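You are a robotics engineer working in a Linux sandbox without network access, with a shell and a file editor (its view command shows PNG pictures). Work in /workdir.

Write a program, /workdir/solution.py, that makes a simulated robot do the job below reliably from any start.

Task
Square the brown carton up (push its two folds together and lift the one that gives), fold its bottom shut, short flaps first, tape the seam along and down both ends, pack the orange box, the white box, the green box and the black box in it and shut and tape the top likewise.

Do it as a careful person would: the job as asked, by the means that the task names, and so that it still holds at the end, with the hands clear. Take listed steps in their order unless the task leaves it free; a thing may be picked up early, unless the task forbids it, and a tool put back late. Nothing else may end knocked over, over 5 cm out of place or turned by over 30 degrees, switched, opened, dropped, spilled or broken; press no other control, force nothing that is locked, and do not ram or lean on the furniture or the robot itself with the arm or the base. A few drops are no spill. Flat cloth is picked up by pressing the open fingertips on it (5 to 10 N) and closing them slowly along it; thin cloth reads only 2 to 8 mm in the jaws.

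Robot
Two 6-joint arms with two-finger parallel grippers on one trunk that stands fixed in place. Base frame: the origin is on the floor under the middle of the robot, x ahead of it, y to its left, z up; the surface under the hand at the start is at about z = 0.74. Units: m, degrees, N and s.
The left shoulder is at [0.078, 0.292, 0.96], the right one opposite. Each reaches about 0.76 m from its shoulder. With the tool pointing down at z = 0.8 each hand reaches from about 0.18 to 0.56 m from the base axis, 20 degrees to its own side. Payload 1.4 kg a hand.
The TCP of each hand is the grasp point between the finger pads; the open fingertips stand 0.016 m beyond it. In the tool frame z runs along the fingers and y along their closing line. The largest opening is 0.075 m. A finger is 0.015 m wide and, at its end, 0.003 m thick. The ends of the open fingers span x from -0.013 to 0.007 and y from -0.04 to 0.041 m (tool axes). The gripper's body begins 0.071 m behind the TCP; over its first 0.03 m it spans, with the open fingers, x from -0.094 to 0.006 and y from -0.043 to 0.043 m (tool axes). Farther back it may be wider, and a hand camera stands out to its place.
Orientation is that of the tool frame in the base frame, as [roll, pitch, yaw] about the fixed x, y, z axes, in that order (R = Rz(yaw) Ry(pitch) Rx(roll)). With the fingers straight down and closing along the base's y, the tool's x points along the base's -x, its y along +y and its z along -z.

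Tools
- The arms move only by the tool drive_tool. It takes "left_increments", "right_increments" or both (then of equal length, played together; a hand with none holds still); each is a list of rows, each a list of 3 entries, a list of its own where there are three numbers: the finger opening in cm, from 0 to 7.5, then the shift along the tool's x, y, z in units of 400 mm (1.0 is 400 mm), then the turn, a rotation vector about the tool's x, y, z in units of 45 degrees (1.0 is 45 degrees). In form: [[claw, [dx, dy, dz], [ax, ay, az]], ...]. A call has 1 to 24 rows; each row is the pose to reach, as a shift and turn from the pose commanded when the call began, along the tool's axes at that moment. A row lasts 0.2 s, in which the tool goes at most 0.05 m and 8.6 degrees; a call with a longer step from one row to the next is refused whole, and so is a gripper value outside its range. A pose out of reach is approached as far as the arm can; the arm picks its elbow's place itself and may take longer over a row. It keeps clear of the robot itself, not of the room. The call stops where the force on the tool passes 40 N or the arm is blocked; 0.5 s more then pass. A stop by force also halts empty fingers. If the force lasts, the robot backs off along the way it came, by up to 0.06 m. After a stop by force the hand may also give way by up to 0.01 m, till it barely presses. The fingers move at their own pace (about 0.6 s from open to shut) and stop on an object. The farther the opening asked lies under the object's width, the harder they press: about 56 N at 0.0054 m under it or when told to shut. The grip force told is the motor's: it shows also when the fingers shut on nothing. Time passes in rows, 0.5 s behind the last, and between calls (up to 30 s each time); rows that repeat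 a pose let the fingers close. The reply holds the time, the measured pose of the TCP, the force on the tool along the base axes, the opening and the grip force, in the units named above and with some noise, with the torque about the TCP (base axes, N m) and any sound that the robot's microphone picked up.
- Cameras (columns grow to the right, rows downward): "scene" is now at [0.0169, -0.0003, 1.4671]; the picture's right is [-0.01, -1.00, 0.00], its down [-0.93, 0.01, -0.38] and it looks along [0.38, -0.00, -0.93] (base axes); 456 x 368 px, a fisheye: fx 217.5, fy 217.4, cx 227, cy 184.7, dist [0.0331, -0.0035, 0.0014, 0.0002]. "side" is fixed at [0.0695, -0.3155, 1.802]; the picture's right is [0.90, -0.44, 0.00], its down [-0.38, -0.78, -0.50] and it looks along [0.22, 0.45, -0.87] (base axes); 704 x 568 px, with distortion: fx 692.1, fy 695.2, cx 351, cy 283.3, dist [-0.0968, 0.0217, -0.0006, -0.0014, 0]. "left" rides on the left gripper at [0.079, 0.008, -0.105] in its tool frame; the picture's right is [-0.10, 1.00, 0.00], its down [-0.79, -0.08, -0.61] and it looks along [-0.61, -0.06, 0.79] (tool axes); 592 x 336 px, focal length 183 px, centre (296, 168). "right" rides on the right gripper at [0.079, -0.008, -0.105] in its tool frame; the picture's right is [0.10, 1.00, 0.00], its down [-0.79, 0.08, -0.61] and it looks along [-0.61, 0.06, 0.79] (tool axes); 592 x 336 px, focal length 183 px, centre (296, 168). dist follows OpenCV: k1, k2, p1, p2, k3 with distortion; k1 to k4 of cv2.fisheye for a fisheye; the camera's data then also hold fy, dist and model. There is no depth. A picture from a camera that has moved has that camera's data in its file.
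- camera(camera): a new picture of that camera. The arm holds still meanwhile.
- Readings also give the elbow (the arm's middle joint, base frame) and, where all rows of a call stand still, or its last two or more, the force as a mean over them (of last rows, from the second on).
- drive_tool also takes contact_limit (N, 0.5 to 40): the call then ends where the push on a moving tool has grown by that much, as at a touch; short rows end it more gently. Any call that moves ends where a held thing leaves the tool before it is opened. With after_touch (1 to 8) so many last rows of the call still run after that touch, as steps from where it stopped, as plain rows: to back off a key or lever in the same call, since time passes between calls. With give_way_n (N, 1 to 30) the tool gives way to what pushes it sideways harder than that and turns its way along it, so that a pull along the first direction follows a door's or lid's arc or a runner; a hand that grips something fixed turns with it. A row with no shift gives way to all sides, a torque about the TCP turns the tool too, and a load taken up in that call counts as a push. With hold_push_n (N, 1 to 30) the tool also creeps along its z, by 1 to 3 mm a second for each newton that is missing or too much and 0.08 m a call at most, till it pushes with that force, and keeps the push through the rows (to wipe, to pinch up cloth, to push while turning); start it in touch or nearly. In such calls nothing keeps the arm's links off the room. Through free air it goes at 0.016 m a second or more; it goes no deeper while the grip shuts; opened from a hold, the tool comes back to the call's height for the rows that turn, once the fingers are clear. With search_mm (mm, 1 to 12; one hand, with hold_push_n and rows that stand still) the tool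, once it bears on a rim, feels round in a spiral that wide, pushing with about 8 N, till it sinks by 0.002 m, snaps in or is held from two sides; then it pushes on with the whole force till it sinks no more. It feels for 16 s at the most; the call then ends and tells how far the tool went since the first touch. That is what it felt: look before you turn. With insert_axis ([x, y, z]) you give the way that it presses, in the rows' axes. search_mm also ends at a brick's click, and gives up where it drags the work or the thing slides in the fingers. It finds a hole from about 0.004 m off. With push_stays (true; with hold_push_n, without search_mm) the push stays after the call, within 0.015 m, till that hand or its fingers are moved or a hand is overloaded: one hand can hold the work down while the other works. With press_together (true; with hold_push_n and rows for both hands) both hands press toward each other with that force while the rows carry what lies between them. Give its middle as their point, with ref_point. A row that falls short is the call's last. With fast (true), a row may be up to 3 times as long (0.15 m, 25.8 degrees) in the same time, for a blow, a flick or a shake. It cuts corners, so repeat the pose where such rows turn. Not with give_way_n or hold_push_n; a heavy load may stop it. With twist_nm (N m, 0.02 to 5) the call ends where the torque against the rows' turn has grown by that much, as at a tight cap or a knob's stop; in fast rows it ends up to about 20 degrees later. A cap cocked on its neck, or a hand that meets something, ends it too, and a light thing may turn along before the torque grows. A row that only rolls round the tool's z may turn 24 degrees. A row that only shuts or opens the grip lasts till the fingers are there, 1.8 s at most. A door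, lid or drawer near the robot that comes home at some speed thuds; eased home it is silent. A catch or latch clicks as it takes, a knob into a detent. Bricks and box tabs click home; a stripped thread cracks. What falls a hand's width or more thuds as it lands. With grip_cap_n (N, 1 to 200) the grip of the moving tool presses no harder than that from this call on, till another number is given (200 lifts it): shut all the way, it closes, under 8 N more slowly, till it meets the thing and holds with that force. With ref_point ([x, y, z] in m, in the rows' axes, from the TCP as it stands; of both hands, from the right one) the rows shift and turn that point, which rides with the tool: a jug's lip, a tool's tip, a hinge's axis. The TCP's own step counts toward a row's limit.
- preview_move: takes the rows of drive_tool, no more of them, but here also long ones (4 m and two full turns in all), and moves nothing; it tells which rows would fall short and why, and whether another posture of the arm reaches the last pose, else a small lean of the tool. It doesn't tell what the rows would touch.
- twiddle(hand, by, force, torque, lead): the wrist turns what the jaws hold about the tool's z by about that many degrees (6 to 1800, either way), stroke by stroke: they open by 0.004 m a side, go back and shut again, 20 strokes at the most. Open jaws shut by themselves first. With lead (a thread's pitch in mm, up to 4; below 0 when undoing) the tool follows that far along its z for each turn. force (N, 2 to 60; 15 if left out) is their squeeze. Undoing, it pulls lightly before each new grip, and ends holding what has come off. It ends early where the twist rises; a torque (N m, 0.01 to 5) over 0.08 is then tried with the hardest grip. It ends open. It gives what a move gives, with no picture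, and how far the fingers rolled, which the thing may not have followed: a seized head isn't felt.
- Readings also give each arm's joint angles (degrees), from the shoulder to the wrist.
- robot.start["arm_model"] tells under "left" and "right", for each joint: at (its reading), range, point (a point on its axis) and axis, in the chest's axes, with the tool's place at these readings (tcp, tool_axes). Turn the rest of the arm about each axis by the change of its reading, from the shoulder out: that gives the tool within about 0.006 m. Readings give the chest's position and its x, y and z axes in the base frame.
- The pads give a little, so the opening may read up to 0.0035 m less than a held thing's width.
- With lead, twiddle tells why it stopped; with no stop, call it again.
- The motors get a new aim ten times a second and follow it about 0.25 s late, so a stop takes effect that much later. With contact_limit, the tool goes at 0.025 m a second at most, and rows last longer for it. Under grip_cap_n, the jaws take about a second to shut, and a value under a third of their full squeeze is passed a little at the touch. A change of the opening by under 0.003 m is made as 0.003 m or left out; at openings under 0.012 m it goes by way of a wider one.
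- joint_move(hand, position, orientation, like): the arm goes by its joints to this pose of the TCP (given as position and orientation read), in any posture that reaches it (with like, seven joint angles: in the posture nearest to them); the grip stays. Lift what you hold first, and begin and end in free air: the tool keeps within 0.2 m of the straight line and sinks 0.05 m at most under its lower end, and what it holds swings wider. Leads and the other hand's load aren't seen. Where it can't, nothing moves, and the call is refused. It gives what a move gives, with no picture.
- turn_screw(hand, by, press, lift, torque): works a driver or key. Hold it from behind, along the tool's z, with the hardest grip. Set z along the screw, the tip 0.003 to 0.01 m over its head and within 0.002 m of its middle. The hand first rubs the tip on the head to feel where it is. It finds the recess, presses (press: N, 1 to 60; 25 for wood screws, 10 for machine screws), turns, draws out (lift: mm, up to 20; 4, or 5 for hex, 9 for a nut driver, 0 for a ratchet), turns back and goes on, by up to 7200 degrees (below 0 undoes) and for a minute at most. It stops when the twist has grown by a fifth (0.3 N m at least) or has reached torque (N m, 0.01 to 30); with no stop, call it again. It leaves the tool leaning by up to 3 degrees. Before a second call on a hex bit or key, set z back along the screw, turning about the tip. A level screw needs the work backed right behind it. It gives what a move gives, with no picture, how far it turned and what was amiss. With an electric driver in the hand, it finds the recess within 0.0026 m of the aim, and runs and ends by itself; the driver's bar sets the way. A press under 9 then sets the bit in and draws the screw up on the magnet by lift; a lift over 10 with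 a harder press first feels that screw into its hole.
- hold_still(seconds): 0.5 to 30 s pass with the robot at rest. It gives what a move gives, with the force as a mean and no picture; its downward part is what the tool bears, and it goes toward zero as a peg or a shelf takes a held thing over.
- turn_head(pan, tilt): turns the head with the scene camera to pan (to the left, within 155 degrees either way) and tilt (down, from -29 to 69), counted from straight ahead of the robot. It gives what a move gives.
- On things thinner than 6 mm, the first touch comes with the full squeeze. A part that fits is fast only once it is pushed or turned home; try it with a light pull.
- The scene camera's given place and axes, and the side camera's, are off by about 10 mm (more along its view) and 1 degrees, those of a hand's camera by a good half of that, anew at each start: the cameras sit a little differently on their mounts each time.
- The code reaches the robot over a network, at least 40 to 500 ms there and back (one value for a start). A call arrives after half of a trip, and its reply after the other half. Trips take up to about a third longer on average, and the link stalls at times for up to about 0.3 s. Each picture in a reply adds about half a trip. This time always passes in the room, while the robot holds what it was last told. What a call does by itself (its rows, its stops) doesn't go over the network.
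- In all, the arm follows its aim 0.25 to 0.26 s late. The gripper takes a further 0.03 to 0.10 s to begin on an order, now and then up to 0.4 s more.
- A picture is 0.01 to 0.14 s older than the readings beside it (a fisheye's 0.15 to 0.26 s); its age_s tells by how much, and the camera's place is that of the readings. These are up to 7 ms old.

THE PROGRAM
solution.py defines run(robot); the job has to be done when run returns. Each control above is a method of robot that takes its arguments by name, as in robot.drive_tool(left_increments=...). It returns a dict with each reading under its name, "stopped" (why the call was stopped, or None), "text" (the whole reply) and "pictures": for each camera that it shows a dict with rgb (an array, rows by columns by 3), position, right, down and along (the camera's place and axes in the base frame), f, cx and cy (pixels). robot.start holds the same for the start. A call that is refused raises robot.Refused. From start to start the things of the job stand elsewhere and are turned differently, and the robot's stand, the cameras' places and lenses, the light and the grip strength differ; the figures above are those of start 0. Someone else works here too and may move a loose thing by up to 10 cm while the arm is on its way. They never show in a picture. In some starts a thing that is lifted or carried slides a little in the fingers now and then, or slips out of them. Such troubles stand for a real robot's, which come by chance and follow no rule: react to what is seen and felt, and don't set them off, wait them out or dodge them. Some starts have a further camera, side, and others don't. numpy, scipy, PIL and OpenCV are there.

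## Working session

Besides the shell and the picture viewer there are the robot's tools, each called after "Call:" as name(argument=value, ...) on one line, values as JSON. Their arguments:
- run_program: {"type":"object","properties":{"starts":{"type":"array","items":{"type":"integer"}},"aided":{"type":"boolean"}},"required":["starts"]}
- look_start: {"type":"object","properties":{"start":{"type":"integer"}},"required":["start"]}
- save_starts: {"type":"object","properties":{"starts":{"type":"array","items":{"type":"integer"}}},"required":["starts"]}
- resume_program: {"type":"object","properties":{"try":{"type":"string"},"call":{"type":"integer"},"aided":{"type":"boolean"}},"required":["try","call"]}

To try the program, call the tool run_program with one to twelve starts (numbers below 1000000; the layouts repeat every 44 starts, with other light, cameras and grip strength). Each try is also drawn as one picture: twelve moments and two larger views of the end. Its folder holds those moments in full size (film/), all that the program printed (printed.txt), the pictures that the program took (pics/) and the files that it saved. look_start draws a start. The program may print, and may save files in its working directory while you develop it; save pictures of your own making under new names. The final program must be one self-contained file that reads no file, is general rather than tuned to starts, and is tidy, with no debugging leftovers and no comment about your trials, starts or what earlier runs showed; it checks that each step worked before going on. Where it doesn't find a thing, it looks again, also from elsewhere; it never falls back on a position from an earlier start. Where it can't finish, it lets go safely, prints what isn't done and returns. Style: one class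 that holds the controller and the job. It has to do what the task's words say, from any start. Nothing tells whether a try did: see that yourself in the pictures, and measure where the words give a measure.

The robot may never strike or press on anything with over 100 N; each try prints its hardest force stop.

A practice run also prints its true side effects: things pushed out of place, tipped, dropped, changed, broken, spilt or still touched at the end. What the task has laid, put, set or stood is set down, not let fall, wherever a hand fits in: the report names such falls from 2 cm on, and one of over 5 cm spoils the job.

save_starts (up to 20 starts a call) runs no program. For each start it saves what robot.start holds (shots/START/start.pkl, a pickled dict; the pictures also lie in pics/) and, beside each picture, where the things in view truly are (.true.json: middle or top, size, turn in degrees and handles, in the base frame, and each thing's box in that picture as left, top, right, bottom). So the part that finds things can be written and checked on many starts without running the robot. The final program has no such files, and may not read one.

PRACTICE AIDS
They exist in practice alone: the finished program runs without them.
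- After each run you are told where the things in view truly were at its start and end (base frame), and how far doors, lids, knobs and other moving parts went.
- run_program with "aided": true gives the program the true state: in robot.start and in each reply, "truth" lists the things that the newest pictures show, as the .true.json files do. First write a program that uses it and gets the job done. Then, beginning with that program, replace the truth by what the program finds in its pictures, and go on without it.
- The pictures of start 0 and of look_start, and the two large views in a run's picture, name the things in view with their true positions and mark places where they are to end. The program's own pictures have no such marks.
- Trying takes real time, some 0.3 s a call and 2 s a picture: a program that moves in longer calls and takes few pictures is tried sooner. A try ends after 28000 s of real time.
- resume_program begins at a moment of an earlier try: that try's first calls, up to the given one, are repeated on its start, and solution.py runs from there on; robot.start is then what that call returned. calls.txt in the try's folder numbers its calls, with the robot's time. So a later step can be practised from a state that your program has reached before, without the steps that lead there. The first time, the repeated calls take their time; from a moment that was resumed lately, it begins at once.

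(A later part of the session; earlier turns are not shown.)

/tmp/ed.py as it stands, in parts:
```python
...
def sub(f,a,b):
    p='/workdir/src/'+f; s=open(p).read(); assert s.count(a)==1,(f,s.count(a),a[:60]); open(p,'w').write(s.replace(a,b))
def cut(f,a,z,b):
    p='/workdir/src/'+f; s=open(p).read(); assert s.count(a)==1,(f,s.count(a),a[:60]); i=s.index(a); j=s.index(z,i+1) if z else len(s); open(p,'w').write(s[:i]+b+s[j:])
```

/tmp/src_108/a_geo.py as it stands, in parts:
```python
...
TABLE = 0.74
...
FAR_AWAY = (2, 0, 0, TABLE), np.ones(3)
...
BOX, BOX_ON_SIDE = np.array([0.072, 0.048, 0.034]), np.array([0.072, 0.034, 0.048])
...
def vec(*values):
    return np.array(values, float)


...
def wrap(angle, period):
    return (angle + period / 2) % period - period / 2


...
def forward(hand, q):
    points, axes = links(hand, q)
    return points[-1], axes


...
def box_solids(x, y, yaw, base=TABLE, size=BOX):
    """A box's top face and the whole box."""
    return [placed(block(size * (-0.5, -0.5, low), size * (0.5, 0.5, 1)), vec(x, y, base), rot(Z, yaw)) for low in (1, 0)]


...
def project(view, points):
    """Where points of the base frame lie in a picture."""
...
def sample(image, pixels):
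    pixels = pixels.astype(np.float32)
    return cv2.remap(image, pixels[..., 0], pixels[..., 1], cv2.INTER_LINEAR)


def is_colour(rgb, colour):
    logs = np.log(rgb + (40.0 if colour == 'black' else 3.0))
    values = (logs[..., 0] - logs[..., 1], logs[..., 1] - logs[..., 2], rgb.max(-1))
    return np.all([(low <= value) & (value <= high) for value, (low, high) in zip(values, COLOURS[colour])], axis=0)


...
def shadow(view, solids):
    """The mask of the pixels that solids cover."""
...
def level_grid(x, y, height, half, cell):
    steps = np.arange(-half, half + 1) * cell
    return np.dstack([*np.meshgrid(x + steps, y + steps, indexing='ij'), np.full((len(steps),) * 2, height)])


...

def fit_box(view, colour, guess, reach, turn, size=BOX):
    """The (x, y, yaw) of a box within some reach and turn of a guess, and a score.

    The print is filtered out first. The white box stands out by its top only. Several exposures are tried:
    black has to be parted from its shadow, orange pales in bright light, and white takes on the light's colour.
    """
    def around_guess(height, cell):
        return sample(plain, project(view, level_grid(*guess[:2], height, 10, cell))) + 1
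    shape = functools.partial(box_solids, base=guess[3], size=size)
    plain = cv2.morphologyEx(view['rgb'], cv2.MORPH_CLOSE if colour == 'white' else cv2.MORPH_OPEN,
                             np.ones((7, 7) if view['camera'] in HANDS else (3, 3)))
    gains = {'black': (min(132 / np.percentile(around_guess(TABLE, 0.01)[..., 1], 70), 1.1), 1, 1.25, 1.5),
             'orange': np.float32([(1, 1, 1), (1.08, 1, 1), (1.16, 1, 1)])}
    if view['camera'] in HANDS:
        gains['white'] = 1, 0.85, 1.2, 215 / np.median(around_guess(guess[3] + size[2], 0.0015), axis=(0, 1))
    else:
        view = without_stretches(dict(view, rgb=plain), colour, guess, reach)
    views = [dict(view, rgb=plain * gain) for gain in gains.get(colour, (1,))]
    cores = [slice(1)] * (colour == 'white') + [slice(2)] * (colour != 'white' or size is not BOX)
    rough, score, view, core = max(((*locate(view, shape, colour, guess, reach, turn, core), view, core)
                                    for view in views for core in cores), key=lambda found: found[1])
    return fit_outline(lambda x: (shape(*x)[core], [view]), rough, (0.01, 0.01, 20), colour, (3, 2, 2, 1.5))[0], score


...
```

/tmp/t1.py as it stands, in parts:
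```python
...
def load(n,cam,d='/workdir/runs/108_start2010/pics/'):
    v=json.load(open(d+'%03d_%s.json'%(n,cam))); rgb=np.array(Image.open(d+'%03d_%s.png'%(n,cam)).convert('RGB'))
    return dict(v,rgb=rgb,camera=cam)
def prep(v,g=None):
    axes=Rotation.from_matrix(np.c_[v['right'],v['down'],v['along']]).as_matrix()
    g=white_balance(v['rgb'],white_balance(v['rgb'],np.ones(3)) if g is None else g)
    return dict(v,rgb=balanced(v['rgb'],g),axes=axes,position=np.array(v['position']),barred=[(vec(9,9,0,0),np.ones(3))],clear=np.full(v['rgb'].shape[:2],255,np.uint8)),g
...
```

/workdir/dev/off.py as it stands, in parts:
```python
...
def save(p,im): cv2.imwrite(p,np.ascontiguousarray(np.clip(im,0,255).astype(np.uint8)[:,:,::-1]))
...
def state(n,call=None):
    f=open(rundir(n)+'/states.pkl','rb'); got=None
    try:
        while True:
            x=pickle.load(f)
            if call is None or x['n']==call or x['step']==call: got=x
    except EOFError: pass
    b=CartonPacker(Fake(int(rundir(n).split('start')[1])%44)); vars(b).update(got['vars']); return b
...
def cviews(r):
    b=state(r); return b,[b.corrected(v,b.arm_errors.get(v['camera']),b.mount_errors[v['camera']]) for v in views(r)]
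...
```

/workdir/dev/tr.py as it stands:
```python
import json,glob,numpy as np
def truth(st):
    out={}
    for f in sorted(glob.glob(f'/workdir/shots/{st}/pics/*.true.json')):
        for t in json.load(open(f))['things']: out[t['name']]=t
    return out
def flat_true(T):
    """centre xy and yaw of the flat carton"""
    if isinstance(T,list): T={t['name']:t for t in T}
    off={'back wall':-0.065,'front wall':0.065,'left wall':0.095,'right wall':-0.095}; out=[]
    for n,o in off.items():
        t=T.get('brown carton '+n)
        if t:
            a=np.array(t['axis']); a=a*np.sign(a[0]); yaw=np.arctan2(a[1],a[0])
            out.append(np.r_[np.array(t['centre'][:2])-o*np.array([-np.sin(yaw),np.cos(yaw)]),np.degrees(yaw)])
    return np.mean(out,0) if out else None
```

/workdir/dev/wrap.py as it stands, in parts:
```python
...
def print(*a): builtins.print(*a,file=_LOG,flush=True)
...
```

View /tmp/pr.png

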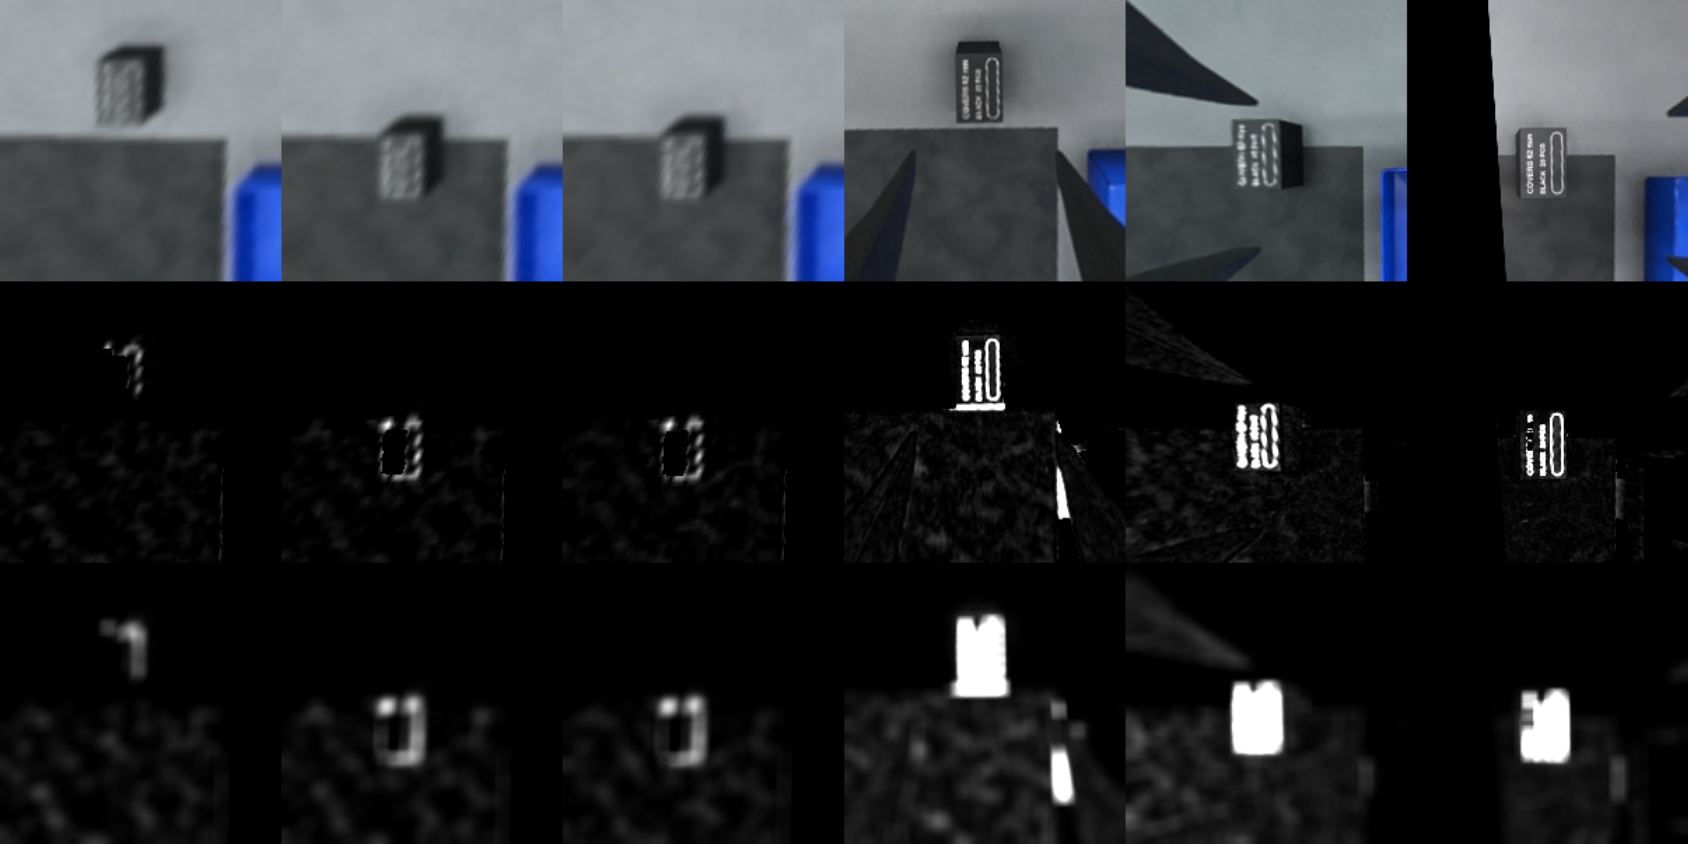

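View /tmp/tape108_0.png

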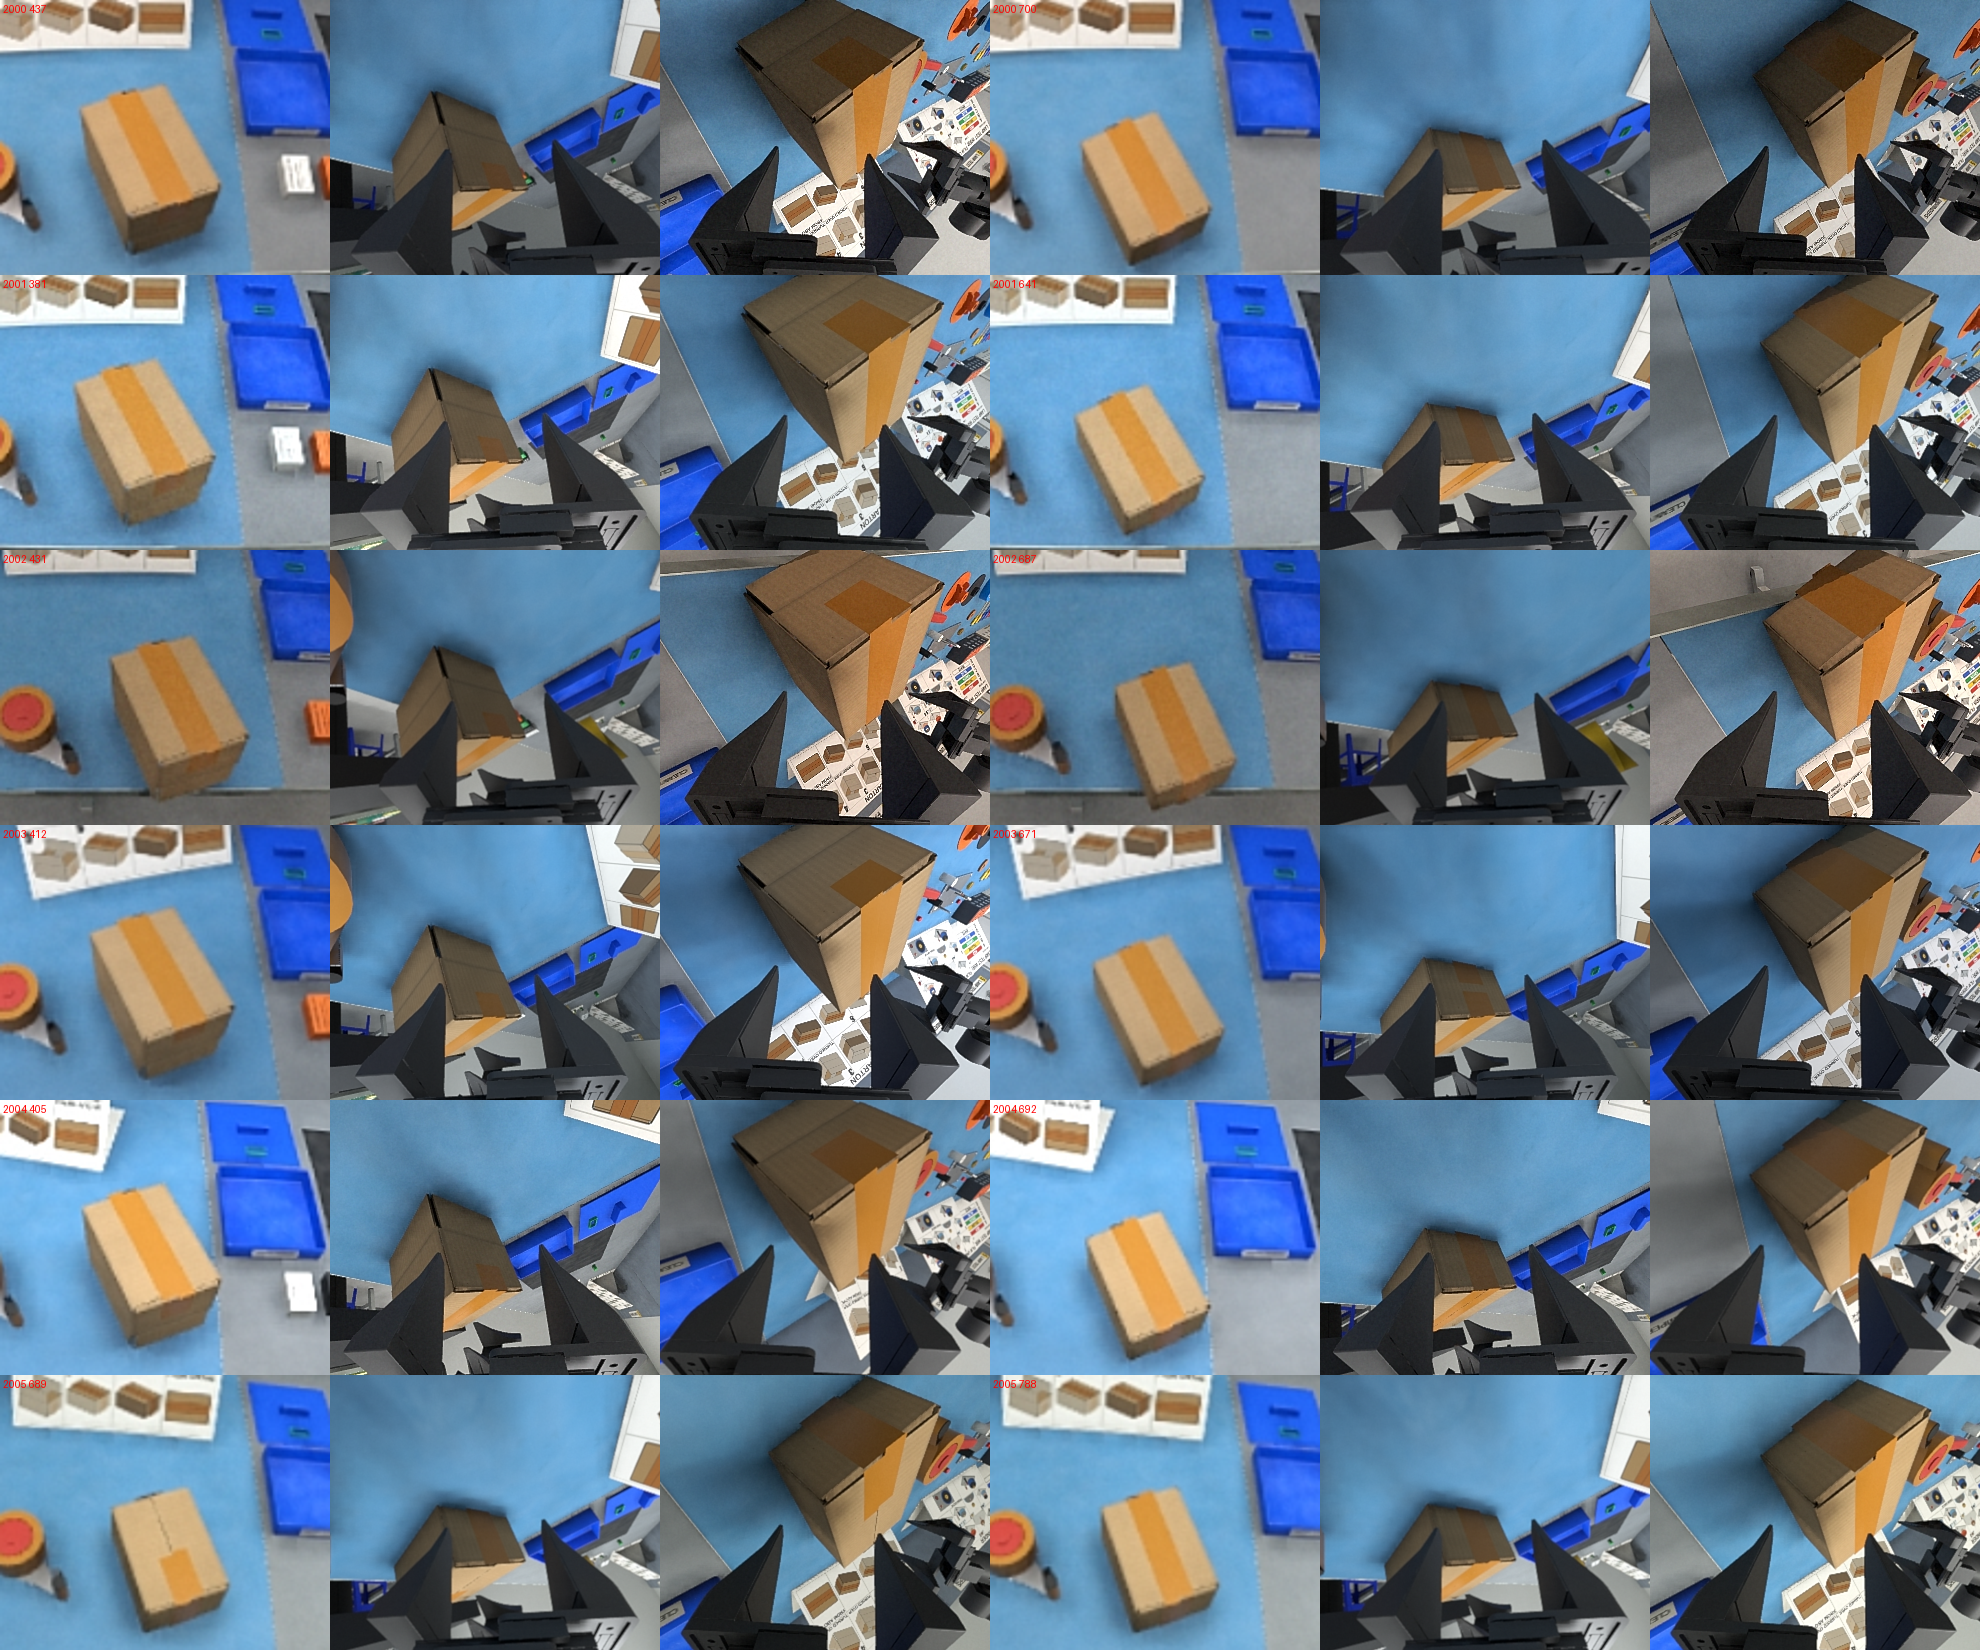

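View /tmp/tape108_1.png

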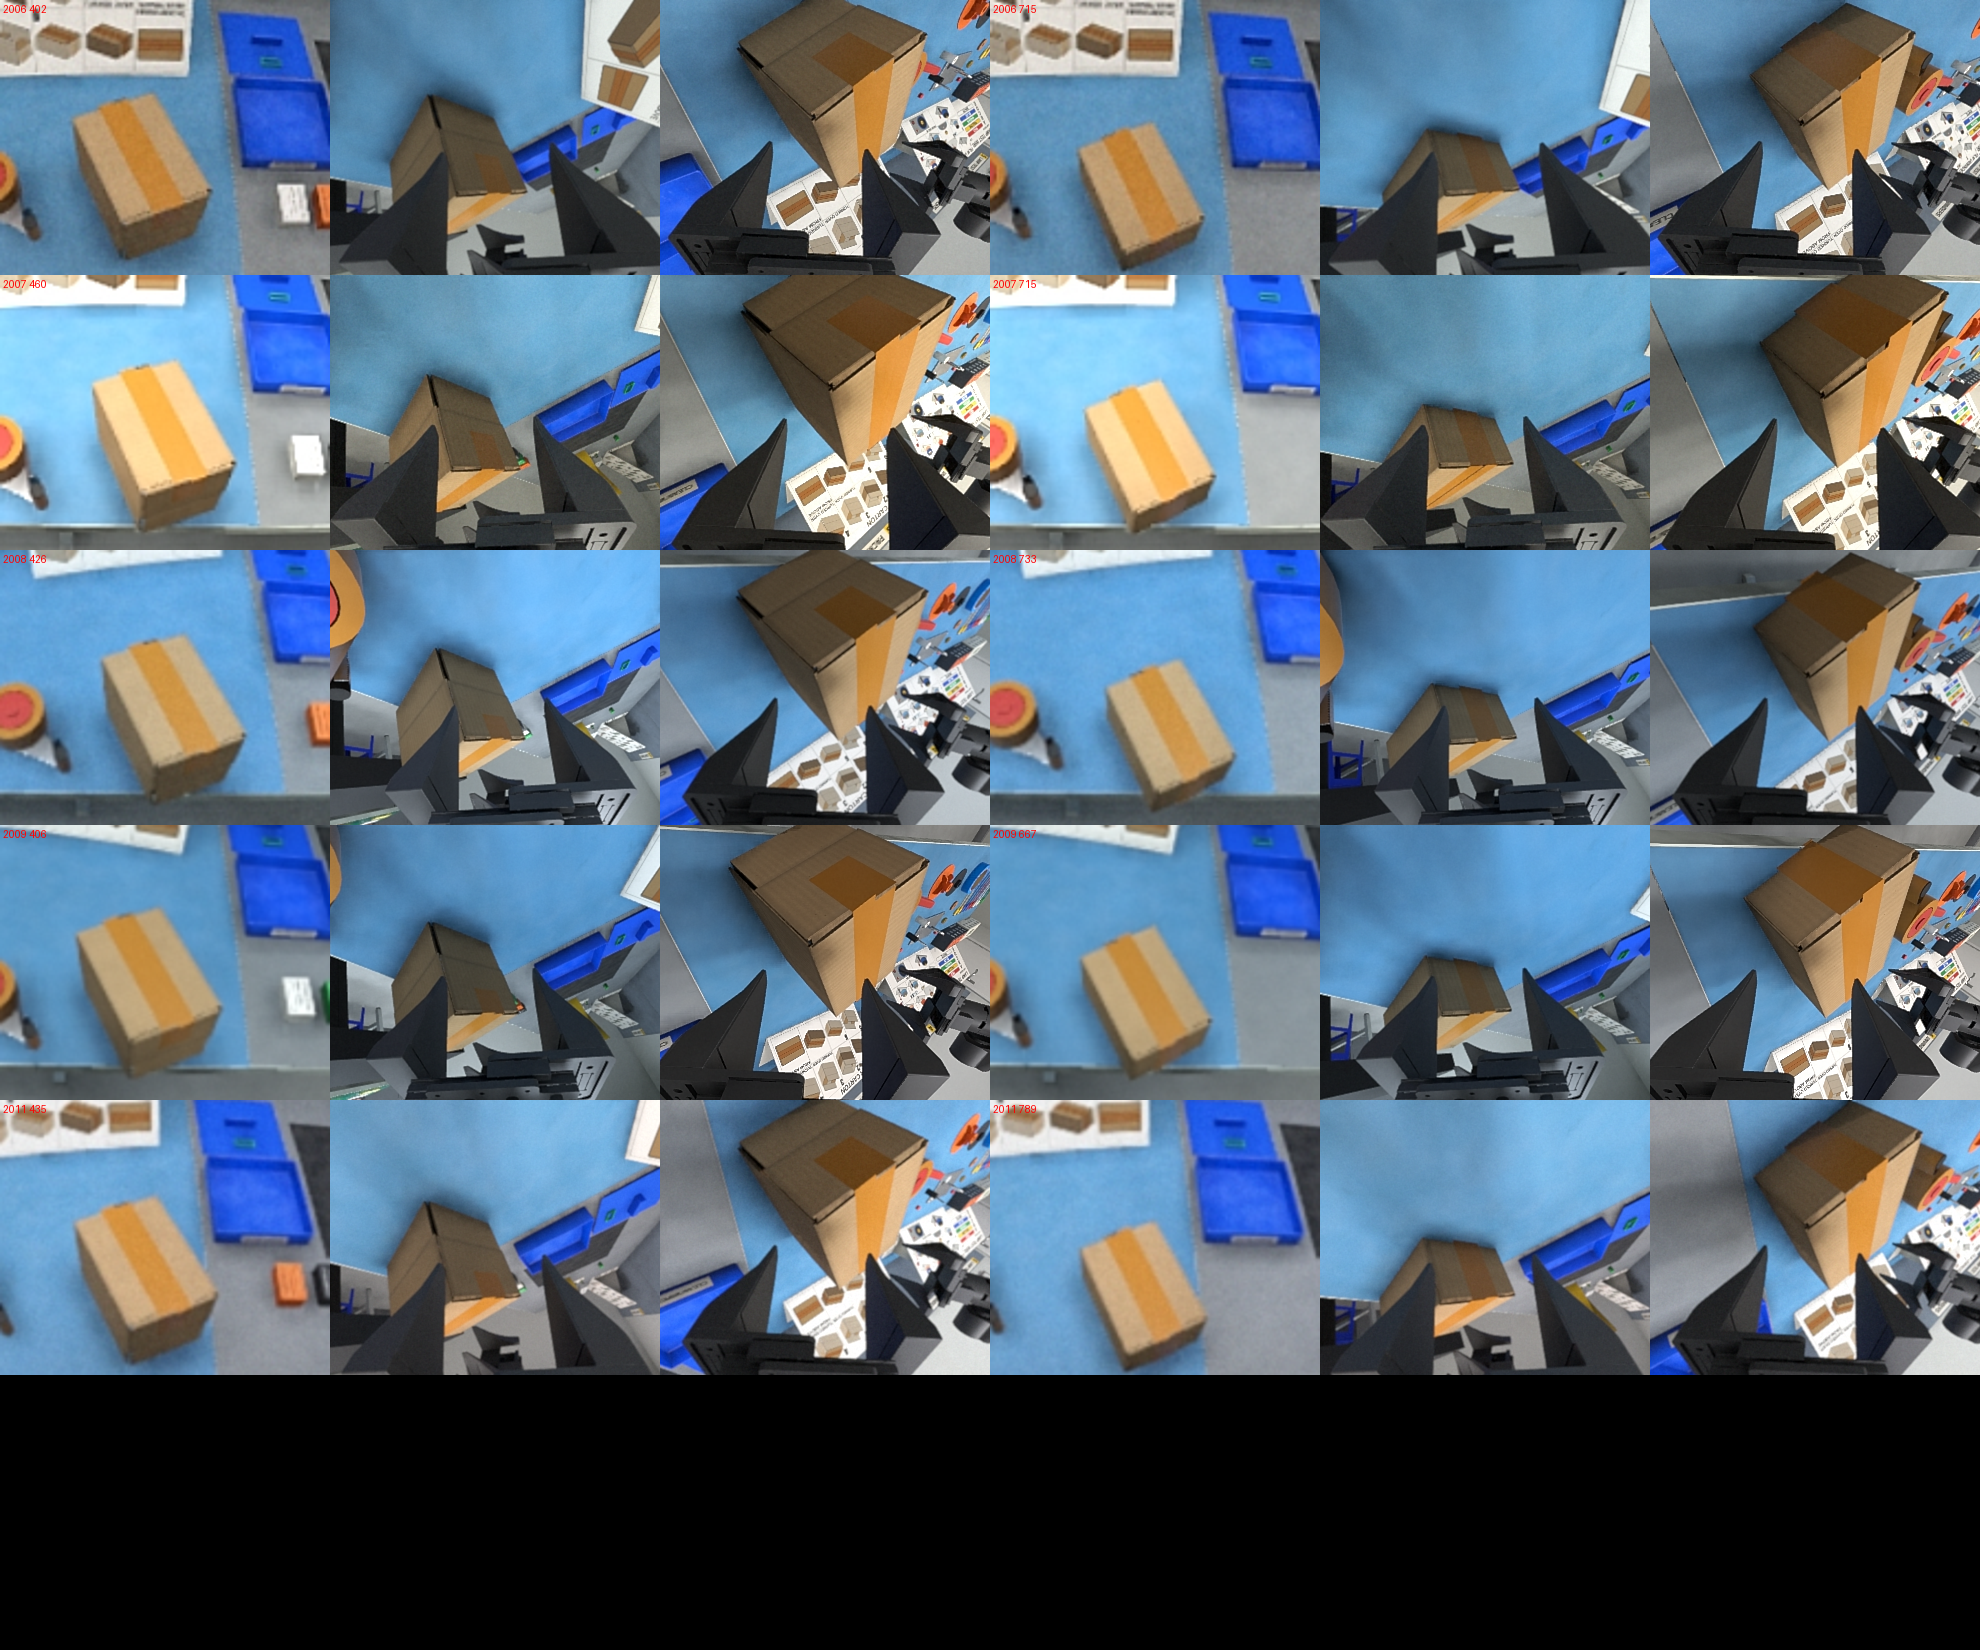

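```bash
cd /workdir; cat > /tmp/e1.py <<'E'
exec(open('/workdir/dev/ed.py').read())
sub('a_geo.py','''def fit_box(view, colour, guess, reach, turn, size=BOX):''','''def without_cloth(view, plain, guess):
    """Yields, for each wide black stretch, the plain picture with that painted grey and what lies on it black."""
    def square(metres):
        return np.ones((2 * round(metres * view['f'] / np.linalg.norm(view['position'] - (*guess[:2], TABLE)) / 2) + 1,) * 2)
    dark = is_colour(plain, 'black').astype(np.uint8)
    count, labels = cv2.connectedComponents(cv2.morphologyEx(dark & (view['clear'] > 0), cv2.MORPH_OPEN, square(0.09)))
    nearby = sample(labels.astype(np.float32), np.rint(project(view, level_grid(*guess[:2], TABLE, 12, 0.01))))
    for label in range(1, count):
        if (nearby == label).any():
            cloth = cv2.fillConvexPoly(np.zeros_like(dark), cv2.convexHull(cv2.findNonZero(np.uint8(labels == label))), 1)
            tone = np.median(view['rgb'][labels == label])
            odd = np.uint8((np.abs(view['rgb'].mean(-1) - tone) > 0.35 * tone) & (plain.max(-1) < 135))
            odd = cv2.morphologyEx(cv2.morphologyEx(odd, cv2.MORPH_CLOSE, square(0.018)), cv2.MORPH_OPEN, square(0.018))
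            cloth = cv2.dilate(cloth, square(0.035)) & (cloth | dark | odd)
            yield np.where(cloth[..., None], np.float32(160 - 120 * odd)[..., None], plain)


def fit_box(view, colour, guess, reach, turn, size=BOX):''')
sub('a_geo.py','''    if view['camera'] in HANDS:
        gains['white'] = 1,''','''    repainted = [dict(view, rgb=rgb) for rgb in without_cloth(view, plain, guess)] if colour == 'black' else []
    if view['camera'] in HANDS:
        gains['white'] = 1,''')
sub('a_geo.py','''gains.get(colour, (1,))]
''','''gains.get(colour, (1,))] + repainted
''')
E
python3 /tmp/e1.py; cat > /tmp/t3.py <<'E'
exec(open('/tmp/t1.py').read().split("if __name__")[0])
ims=[]
for n,cam in [(668,'scene'),(692,'scene'),(765,'scene'),(670,'right'),(695,'right'),(713,'right'),(767,'right')]:
    v,g=prep(load(n,cam))
    plain=cv2.morphologyEx(v['rgb'],cv2.MORPH_OPEN,np.ones((7,7) if cam!='scene' else (3,3)))
    gs=vec(0.41,-0.544,0,TABLE) if cam=='scene' or n==670 else vec(0.492,-0.544,0,TABLE)
    px=project(v,level_grid(0.47,-0.54,0.774,100,0.0015))
    rs=list(without_cloth(v,plain,gs))
    ims.append(np.vstack([sample(v['rgb'],px),sample(rs[0] if rs else plain*0,px),sample(rs[-1] if rs else plain*0,px)]))
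    print(n,cam,len(rs),fit_box(v,'black',gs,*((0.14,90) if cam=='scene' else (0.03,20))))
cv2.imwrite('/tmp/pr.png',cv2.resize(np.hstack(ims).astype(np.uint8)[...,::-1],None,fx=1.3,fy=1.3))
E
python3 /tmp/t3.py; ls runs/*/views.pkl | cut -d/ -f2 | cut -c1-3 | uniq -c | tail -25 | tr '\n' ' '
```

```text
668 scene 1 (array([ 0.41938643, -0.56373519, -0.18216223]), np.float32(0.8891485))
692 scene 1 (array([ 0.49593883, -0.56272554, -3.81224399]), np.float32(0.8306924))
765 scene 1 (array([ 0.49595374, -0.56270384, -3.90487354]), np.float32(0.8217752))
670 right 1 (array([ 0.41180295, -0.54632725,  1.20000765]), np.float32(0.75189006))
695 right 1 (array([ 0.48300512, -0.55001735,  3.39532927]), np.float32(0.7235986))
713 right 1 (array([ 0.49207491, -0.54618479,  0.62218043]), np.float32(0.8066995))
767 right 1 (array([ 0.49130032, -0.54450398,  0.51900929]), np.float32(0.6922607))
      1 078       1 079      10 080      12 081       1 082       1 083       1 084       1 085      12 086      12 090      12 091       1 092      12 093       1 095       1 096       1 097       1 098       1 099       1 100       1 101       1 102       1 104       1 105       1 106       1 107 
```

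View /tmp/pr.png

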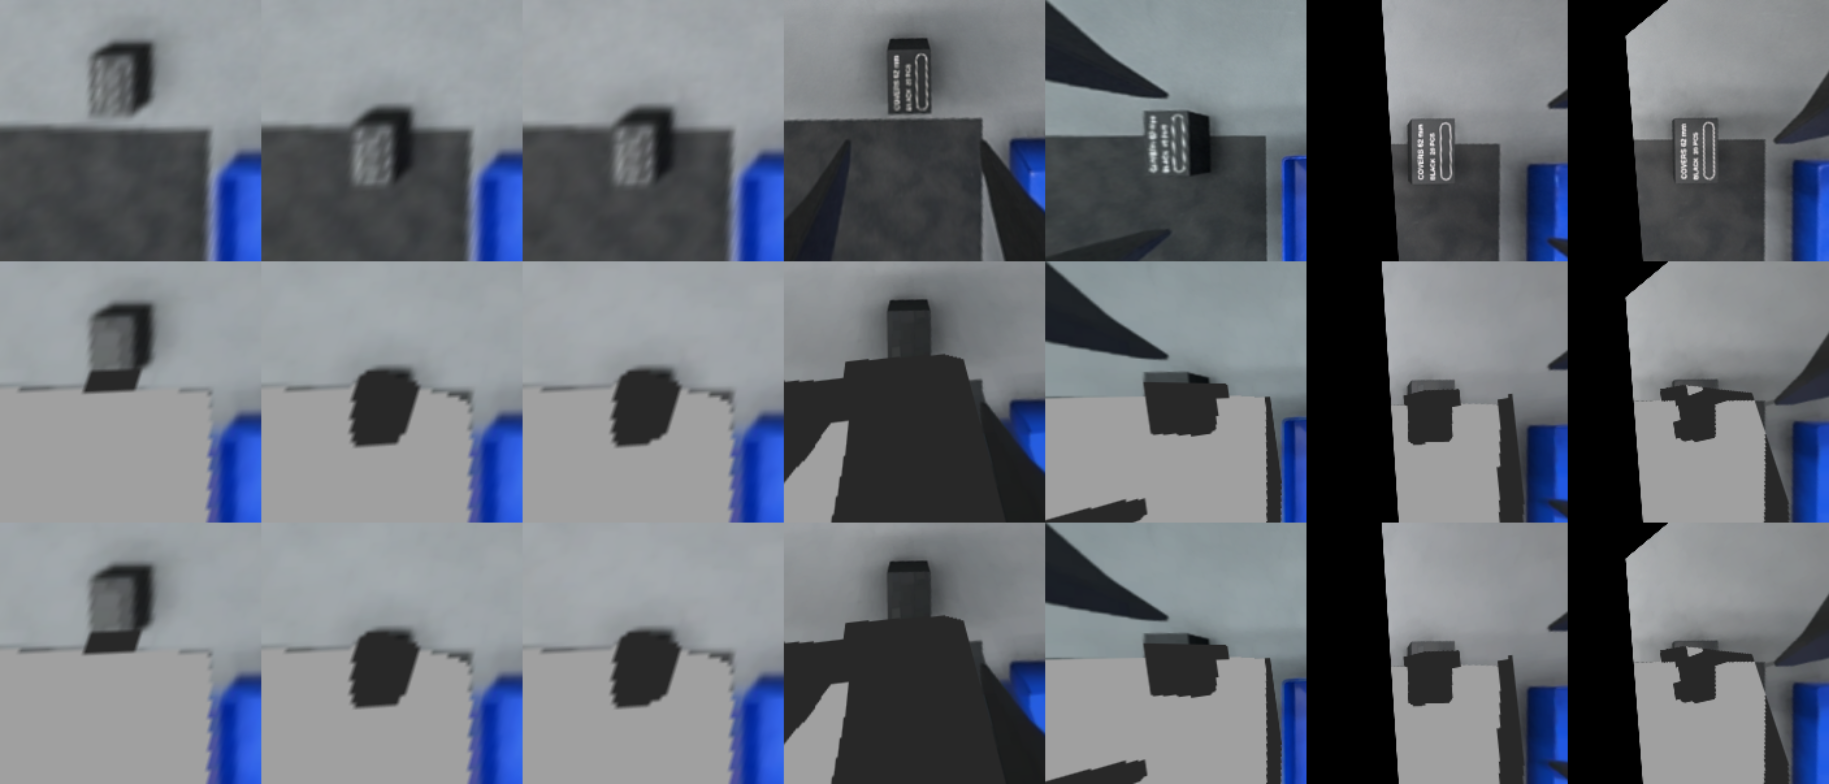

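```bash
cd /workdir; cat > /tmp/e2.py <<'E'
exec(open('/workdir/dev/ed.py').read())
cut('a_geo.py','def without_cloth','def fit_box','''def without_cloth(view, plain, guess):
    """Yields, for each wide black stretch near a guess, the plain picture with that grey and what lies on it black."""
    def square(metres):
        return np.ones((round(metres * view['f'] / distance) | 1,) * 2)
    distance, dark = np.linalg.norm(view['position'] - (*guess[:2], TABLE)), np.uint8(is_colour(plain, 'black'))
    dim = plain.max(-1) < (112 if view['camera'] in HANDS else 135)
    labels = cv2.connectedComponents(cv2.morphologyEx(dark & (view['clear'] > 0), cv2.MORPH_OPEN, square(0.09)))[1]
    nearby = sample(np.float32(labels), np.rint(project(view, level_grid(*guess[:2], TABLE, 12, 0.01))))
    for stretch in (labels == label for label in np.unique(nearby) if label in labels[labels > 0]):
        cloth = cv2.fillConvexPoly(np.zeros_like(dark), cv2.convexHull(cv2.findNonZero(np.uint8(stretch))), 1)
        odd = np.uint8(np.abs(view['rgb'].mean(-1) / np.median(view['rgb'][stretch] + 1) - 1) > 0.35) & dim
        odd = cv2.morphologyEx(cv2.morphologyEx(odd, cv2.MORPH_CLOSE, square(0.018)), cv2.MORPH_OPEN, square(0.018))
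        cloth |= cv2.dilate(cloth, square(0.035)) & (dark | odd)
        yield np.where(cloth[..., None], np.float32(160 - 120 * odd)[..., None], plain)


''')
E
python3 /tmp/e2.py; grep -n "def without_cloth" -A42 src/a_geo.py; python3 /tmp/t3.py; time timeout 200 python3 dev/mbox.py black 090 091 093
```

```text
498:def without_cloth(view, plain, guess):
499-    """Yields, for each wide black stretch near a guess, the plain picture with that grey and what lies on it black."""
500-    def square(metres):
501-        return np.ones((round(metres * view['f'] / distance) | 1,) * 2)
502-    distance, dark = np.linalg.norm(view['position'] - (*guess[:2], TABLE)), np.uint8(is_colour(plain, 'black'))
503-    dim = plain.max(-1) < (112 if view['camera'] in HANDS else 135)
504-    labels = cv2.connectedComponents(cv2.morphologyEx(dark & (view['clear'] > 0), cv2.MORPH_OPEN, square(0.09)))[1]
505-    nearby = sample(np.float32(labels), np.rint(project(view, level_grid(*guess[:2], TABLE, 12, 0.01))))
506-    for stretch in (labels == label for label in np.unique(nearby) if label in labels[labels > 0]):
507-        cloth = cv2.fillConvexPoly(np.zeros_like(dark), cv2.convexHull(cv2.findNonZero(np.uint8(stretch))), 1)
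508-        odd = np.uint8(np.abs(view['rgb'].mean(-1) / np.median(view['rgb'][stretch] + 1) - 1) > 0.35) & dim
509-        odd = cv2.morphologyEx(cv2.morphologyEx(odd, cv2.MORPH_CLOSE, square(0.018)), cv2.MORPH_OPEN, square(0.018))
510-        cloth |= cv2.dilate(cloth, square(0.035)) & (dark | odd)
511-        yield np.where(cloth[..., None], np.float32(160 - 120 * odd)[..., None], plain)
512-
513-
514-def fit_box(view, colour, guess, reach, turn, size=BOX):
515-    """The (x, y, yaw) of a box within some reach and turn of a guess, and a score.
516-
517-    The print is filtered out first. The white box stands out by its top only. Several exposures are tried:
518-    black has to be parted from its shadow, orange pales in bright light, and white takes on the light's colour.
519-    """
520-    def around_guess(height, cell):
521-        return sample(plain, project(view, level_grid(*guess[:2], height, 10, cell))) + 1
522-    shape = functools.partial(box_solids, base=guess[3], size=size)
523-    plain = cv2.morphologyEx(view['rgb'], cv2.MORPH_CLOSE if colour == 'white' else cv2.MORPH_OPEN,
524-                             np.ones((7, 7) if view['camera'] in HANDS else (3, 3)))
525-    gains = {'black': (min(132 / np.percentile(around_guess(TABLE, 0.01)[..., 1], 70), 1.1), 1, 1.25, 1.5),
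526-             'orange': np.float32([(1, 1, 1), (1.08, 1, 1), (1.16, 1, 1)])}
527-    repainted = [dict(view, rgb=rgb) for rgb in without_cloth(view, plain, guess)] if colour == 'black' else []
528-    if view['camera'] in HANDS:
529-        gains['white'] = 1, 0.85, 1.2, 215 / np.median(around_guess(guess[3] + size[2], 0.0015), axis=(0, 1))
530-    else:
531-        view = without_stretches(dict(view, rgb=plain), colour, guess, reach)
532-    views = [dict(view, rgb=plain * gain) for gain in gains.get(colour, (1,))] + repainted
533-    cores = [slice(1)] * (colour == 'white') + [slice(2)] * (colour != 'white' or size is not BOX)
534-    rough, score, view, core = max(((*locate(view, shape, colour, guess, reach, turn, core), view, core)
535-                                    for view in views for core in cores), key=lambda found: found[1])
536-    return fit_outline(lambda x: (shape(*x)[core], [view]), rough, (0.01, 0.01, 20), colour, (3, 2, 2, 1.5))[0], score
537-
538-
539-def fit_carton(view, shape, guess, reach, turn):
540-    """The (x, y, yaw, skew) near a guess of the carton whose solids are shape(x, y, yaw, skew), and a score up to 1.
668 scene 1 (array([ 0.41938643, -0.56373519, -0.18216223]), np.float32(0.8891485))
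692 scene 1 (array([ 0.49593883, -0.56272554, -3.81224399]), np.float32(0.8306924))
765 scene 1 (array([ 0.4959378 , -0.56267294, -3.85098978]), np.float32(0.8173166))
670 right 1 (array([ 0.41180295, -0.54632725,  1.20000765]), np.float32(0.75189006))
695 right 1 (array([ 0.48339809, -0.53871585, -2.91519672]), np.float32(0.7175184))
713 right 1 (array([ 0.49199467, -0.54629157,  0.50641346]), np.float32(0.86014307))
767 right 1 (array([ 0.49130252, -0.54385317,  0.72541805]), np.float32(0.742812))
Traceback (most recent call last):
  File "/workdir/dev/mbox.py", line 31, in <module>
    with Pool(2) as p: p.map(one,list(map(int,sys.argv[1:])) or range(44),1)
                                 ~~~~^^^^^^^^^^^^^^^^^^^^^^^
ValueError: invalid literal for int() with base 10: 'black'

real	0m0.871s
user	0m0.997s
sys	0m0.074s
```

```bash
cd /workdir; cat > /tmp/e3.py <<'E'
exec(open('/workdir/dev/ed.py').read())
sub('a_geo.py','for label in np.unique(nearby) if label in labels[labels > 0]):','for label in np.unique(nearby[nearby > 0])):')
E
python3 /tmp/e3.py; python3 /tmp/t3.py; head -3 dev/percept3.py; time timeout 250 python3 dev/percept3.py black 090 091 093
```

```text
668 scene 1 (array([ 0.41938643, -0.56373519, -0.18216223]), np.float32(0.8891485))
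692 scene 1 (array([ 0.49593883, -0.56272554, -3.81224399]), np.float32(0.8306924))
765 scene 1 (array([ 0.4959378 , -0.56267294, -3.85098978]), np.float32(0.8173166))
670 right 1 (array([ 0.41180295, -0.54632725,  1.20000765]), np.float32(0.75189006))
695 right 1 (array([ 0.48339809, -0.53871585, -2.91519672]), np.float32(0.7175184))
713 right 1 (array([ 0.49199467, -0.54629157,  0.50641346]), np.float32(0.86014307))
767 right 1 (array([ 0.49130252, -0.54385317,  0.72541805]), np.float32(0.742812))
# scores for boxes waiting in the row (scene and hand views), true and false
exec(open('/workdir/dev/off.py').read())
import os,multiprocessing
black scene 35 true score pct [0.73 0.76 0.77 0.81] false [0.24 0.41 0.48 0.52]
    093_start310:468 0.76 0.40 [  0.6   -0.72 151.12] yawerr -2 [-2.  5.]
    091_start211:469 0.90 0.52 [  0.51  -0.33 155.72] yawerr 1 [ 5. -3.]
    090_start1048:488 0.81 0.43 [  0.46  -0.34 144.03] yawerr -1 [3. 2.]
   yaw err [1. 2. 5.] pos [ 4.   6.7 10.7]
black hand 100 true score pct [0.53 0.66 0.71 0.9 ] false [0. 0. 0. 0.]
    093_start321:459 0.53 0.00 [ 0.32 -0.38 -0.38] yawerr 1 [-2.  1.]
    093_start308:421 0.61 0.00 [  0.31  -0.54 180.6 ] yawerr 2 [ 0. -1.]
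    091_start211:471 0.63 0.00 [  0.41  -0.47 180.5 ] yawerr 1 [-2. -3.]
   yaw err [0. 1. 2.] pos [2.3 5.3 8.6]
real	2m5.899s
user	3m12.016s
sys	0m32.197s
```

```bash
cd /workdir; cat > /tmp/t4.py <<'E'
exec(open('/workdir/dev/off.py').read())
import os,multiprocessing
real=without_cloth
def one(d):
    global without_cloth
    r=int(d[:3]),int(d.split('start')[1])
    b=state(r,'stock'); bb,vs=cviews(r); out=[]; done=set(); ims=[]
    for v in vs[::-1]:
        why=v['why']; t=v['truth'].get('black box'); hand=v['camera'] in HANDS
        if not t or t['centre'][2]>0.763 or t['centre'][1]>-0.25: continue
        if not (('lies_in_carton' in why and not hand) or (why[-1]=='pick_box' and hand)): continue
        p=vec(*t['centre'][:2],t['yaw'],TABLE)
        if hand and np.linalg.norm(forward(v['camera'],v['joints'])[0][:2]-p[:2])>0.045: continue
        if hand in done: continue
        done.add(hand)
        vv=dict(v,barred=[b.placard,getattr(b,'gap',FAR_AWAY)])
        a=(0.03,20) if hand else (0.14,90)
        without_cloth=lambda *a:[]; f0,s0=fit_box(vv,'black',p,*a); without_cloth=real
        f1,s1=fit_box(vv,'black',p,*a); line='%s %s d%.1f'%(d,v['camera'][0],1000*np.linalg.norm((f1-f0)[:2]))
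        for edge in (-0.0,-0.07):
            g=level_grid(f0[0]+edge+0.15,f0[1]-0.05,TABLE,1,0.15).reshape(-1,3)
            m=(shadow(v,[g])>0)&(shadow(v,box_solids(*f0))==0)&(is_colour(v['rgb'],'grey')|is_colour(v['rgb'],'black'))&((v['clear']>0)|(v['rgb'].max(-1)>90))
            m=cv2.GaussianBlur(np.float32(m),(0,0),0.7)[...,None]
            rgb=np.float32(v['rgb']*(1-m)+m*v['rgb']*0.43)
            f,s=fit_box(dict(vv,rgb=rgb),'black',p,*a)
            line+=' | %.2f %s %.0f'%(s,((f-f0)[:2]*1000).round(),wrap(f[2]-f0[2],180))
            px=project(v,level_grid(*f0[:2],0.774,60,0.002)); ims.append(sample(rgb,px))
        out.append(line)
    return out,ims
ds=[d for d in sorted(os.listdir('/workdir/runs')) if d[:3] in ('093',)][:10]
with multiprocessing.Pool(2) as P: R=P.map(one,ds,1)
for o,_ in R: print(*o,sep='\n')
save('/tmp/syn.png',np.hstack([np.vstack(i) for _,i in R if len(i)==4]))
E
time timeout 200 python3 /tmp/t4.py; grep -v " drive_tool$\| camera$\| joint_move$" runs/108_start2005/calls.txt | head; cat runs/108_start2005/printed.txt
```

```text
093_start307 r d0.0 | 0.47 [0. 0.] -0 | 0.42 [-0. -1.] -1
093_start307 s d0.0 | 0.56 [-7.  8.] 79 | 0.56 [-7. -4.] 1
093_start308 s d0.0 | 0.43 [-11.  11.] 88 | 0.50 [-36.  79.] 0
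093_start309 r d0.0 | 0.38 [ 0. -0.] -0 | 0.61 [-1. -1.] -1
093_start309 s d0.0 | 0.58 [  17. -141.] 85 | 0.63 [ 2. -7.] -6
093_start310 r d0.0 | 0.45 [-2. 26.] 6 | 0.40 [-2.  2.] -27
093_start310 s d0.0 | 0.46 [-12. -10.] -51 | 0.52 [ 1. -7.] -0
093_start312 r d0.0 | 0.57 [-0.  0.] -0 | 0.56 [1. 4.] -2
093_start312 s d1.2 | 0.63 [32. 78.] 1 | 0.54 [ 3. -7.] 1
093_start313 r d0.0 | 0.41 [ 33. -22.] 7 | 0.64 [ 2. 10.] -11
093_start313 s d0.0 | 0.70 [ 2. -4.] -7 | 0.89 [ 3. -2.] -2
093_start317 r d0.0 | 0.50 [-4.  0.] -0 | 0.63 [ 1. -0.] 0
093_start317 s d0.0 | 0.49 [-7.  8.] 71 | 0.55 [ 3. -6.] 3
093_start321 r d0.0 | 0.54 [ -6. -10.] 23 | 0.67 [ 2. -2.] 7
093_start321 s d0.0 | 0.70 [ 0. -4.] -2 | 0.77 [ 2. -2.] -5
093_start325 r d0.0 | 0.49 [0. 0.] 1 | 0.46 [-1.  4.] -13
093_start325 s d0.0 | 0.58 [-11.   4.] -90 | 0.55 [-6. -5.] -8
093_start330 r d0.0 | 0.64 [ 1. -5.] 7 | 0.64 [1. 2.] -3
093_start330 s d0.0 | 0.63 [ 5. -5.] 5 | 0.80 [ 1. -1.] -5
1 1.5 s turn_head
206 362.5 s hold_still
231 418.5 s hold_still
252 466.9 s hold_still
547 942.5 s hold_still
568 991.0 s hold_still
The carton is packed, and shut and taped at both ends.
real	0m38.952s
user	1m3.986s
sys	0m9.383s
```

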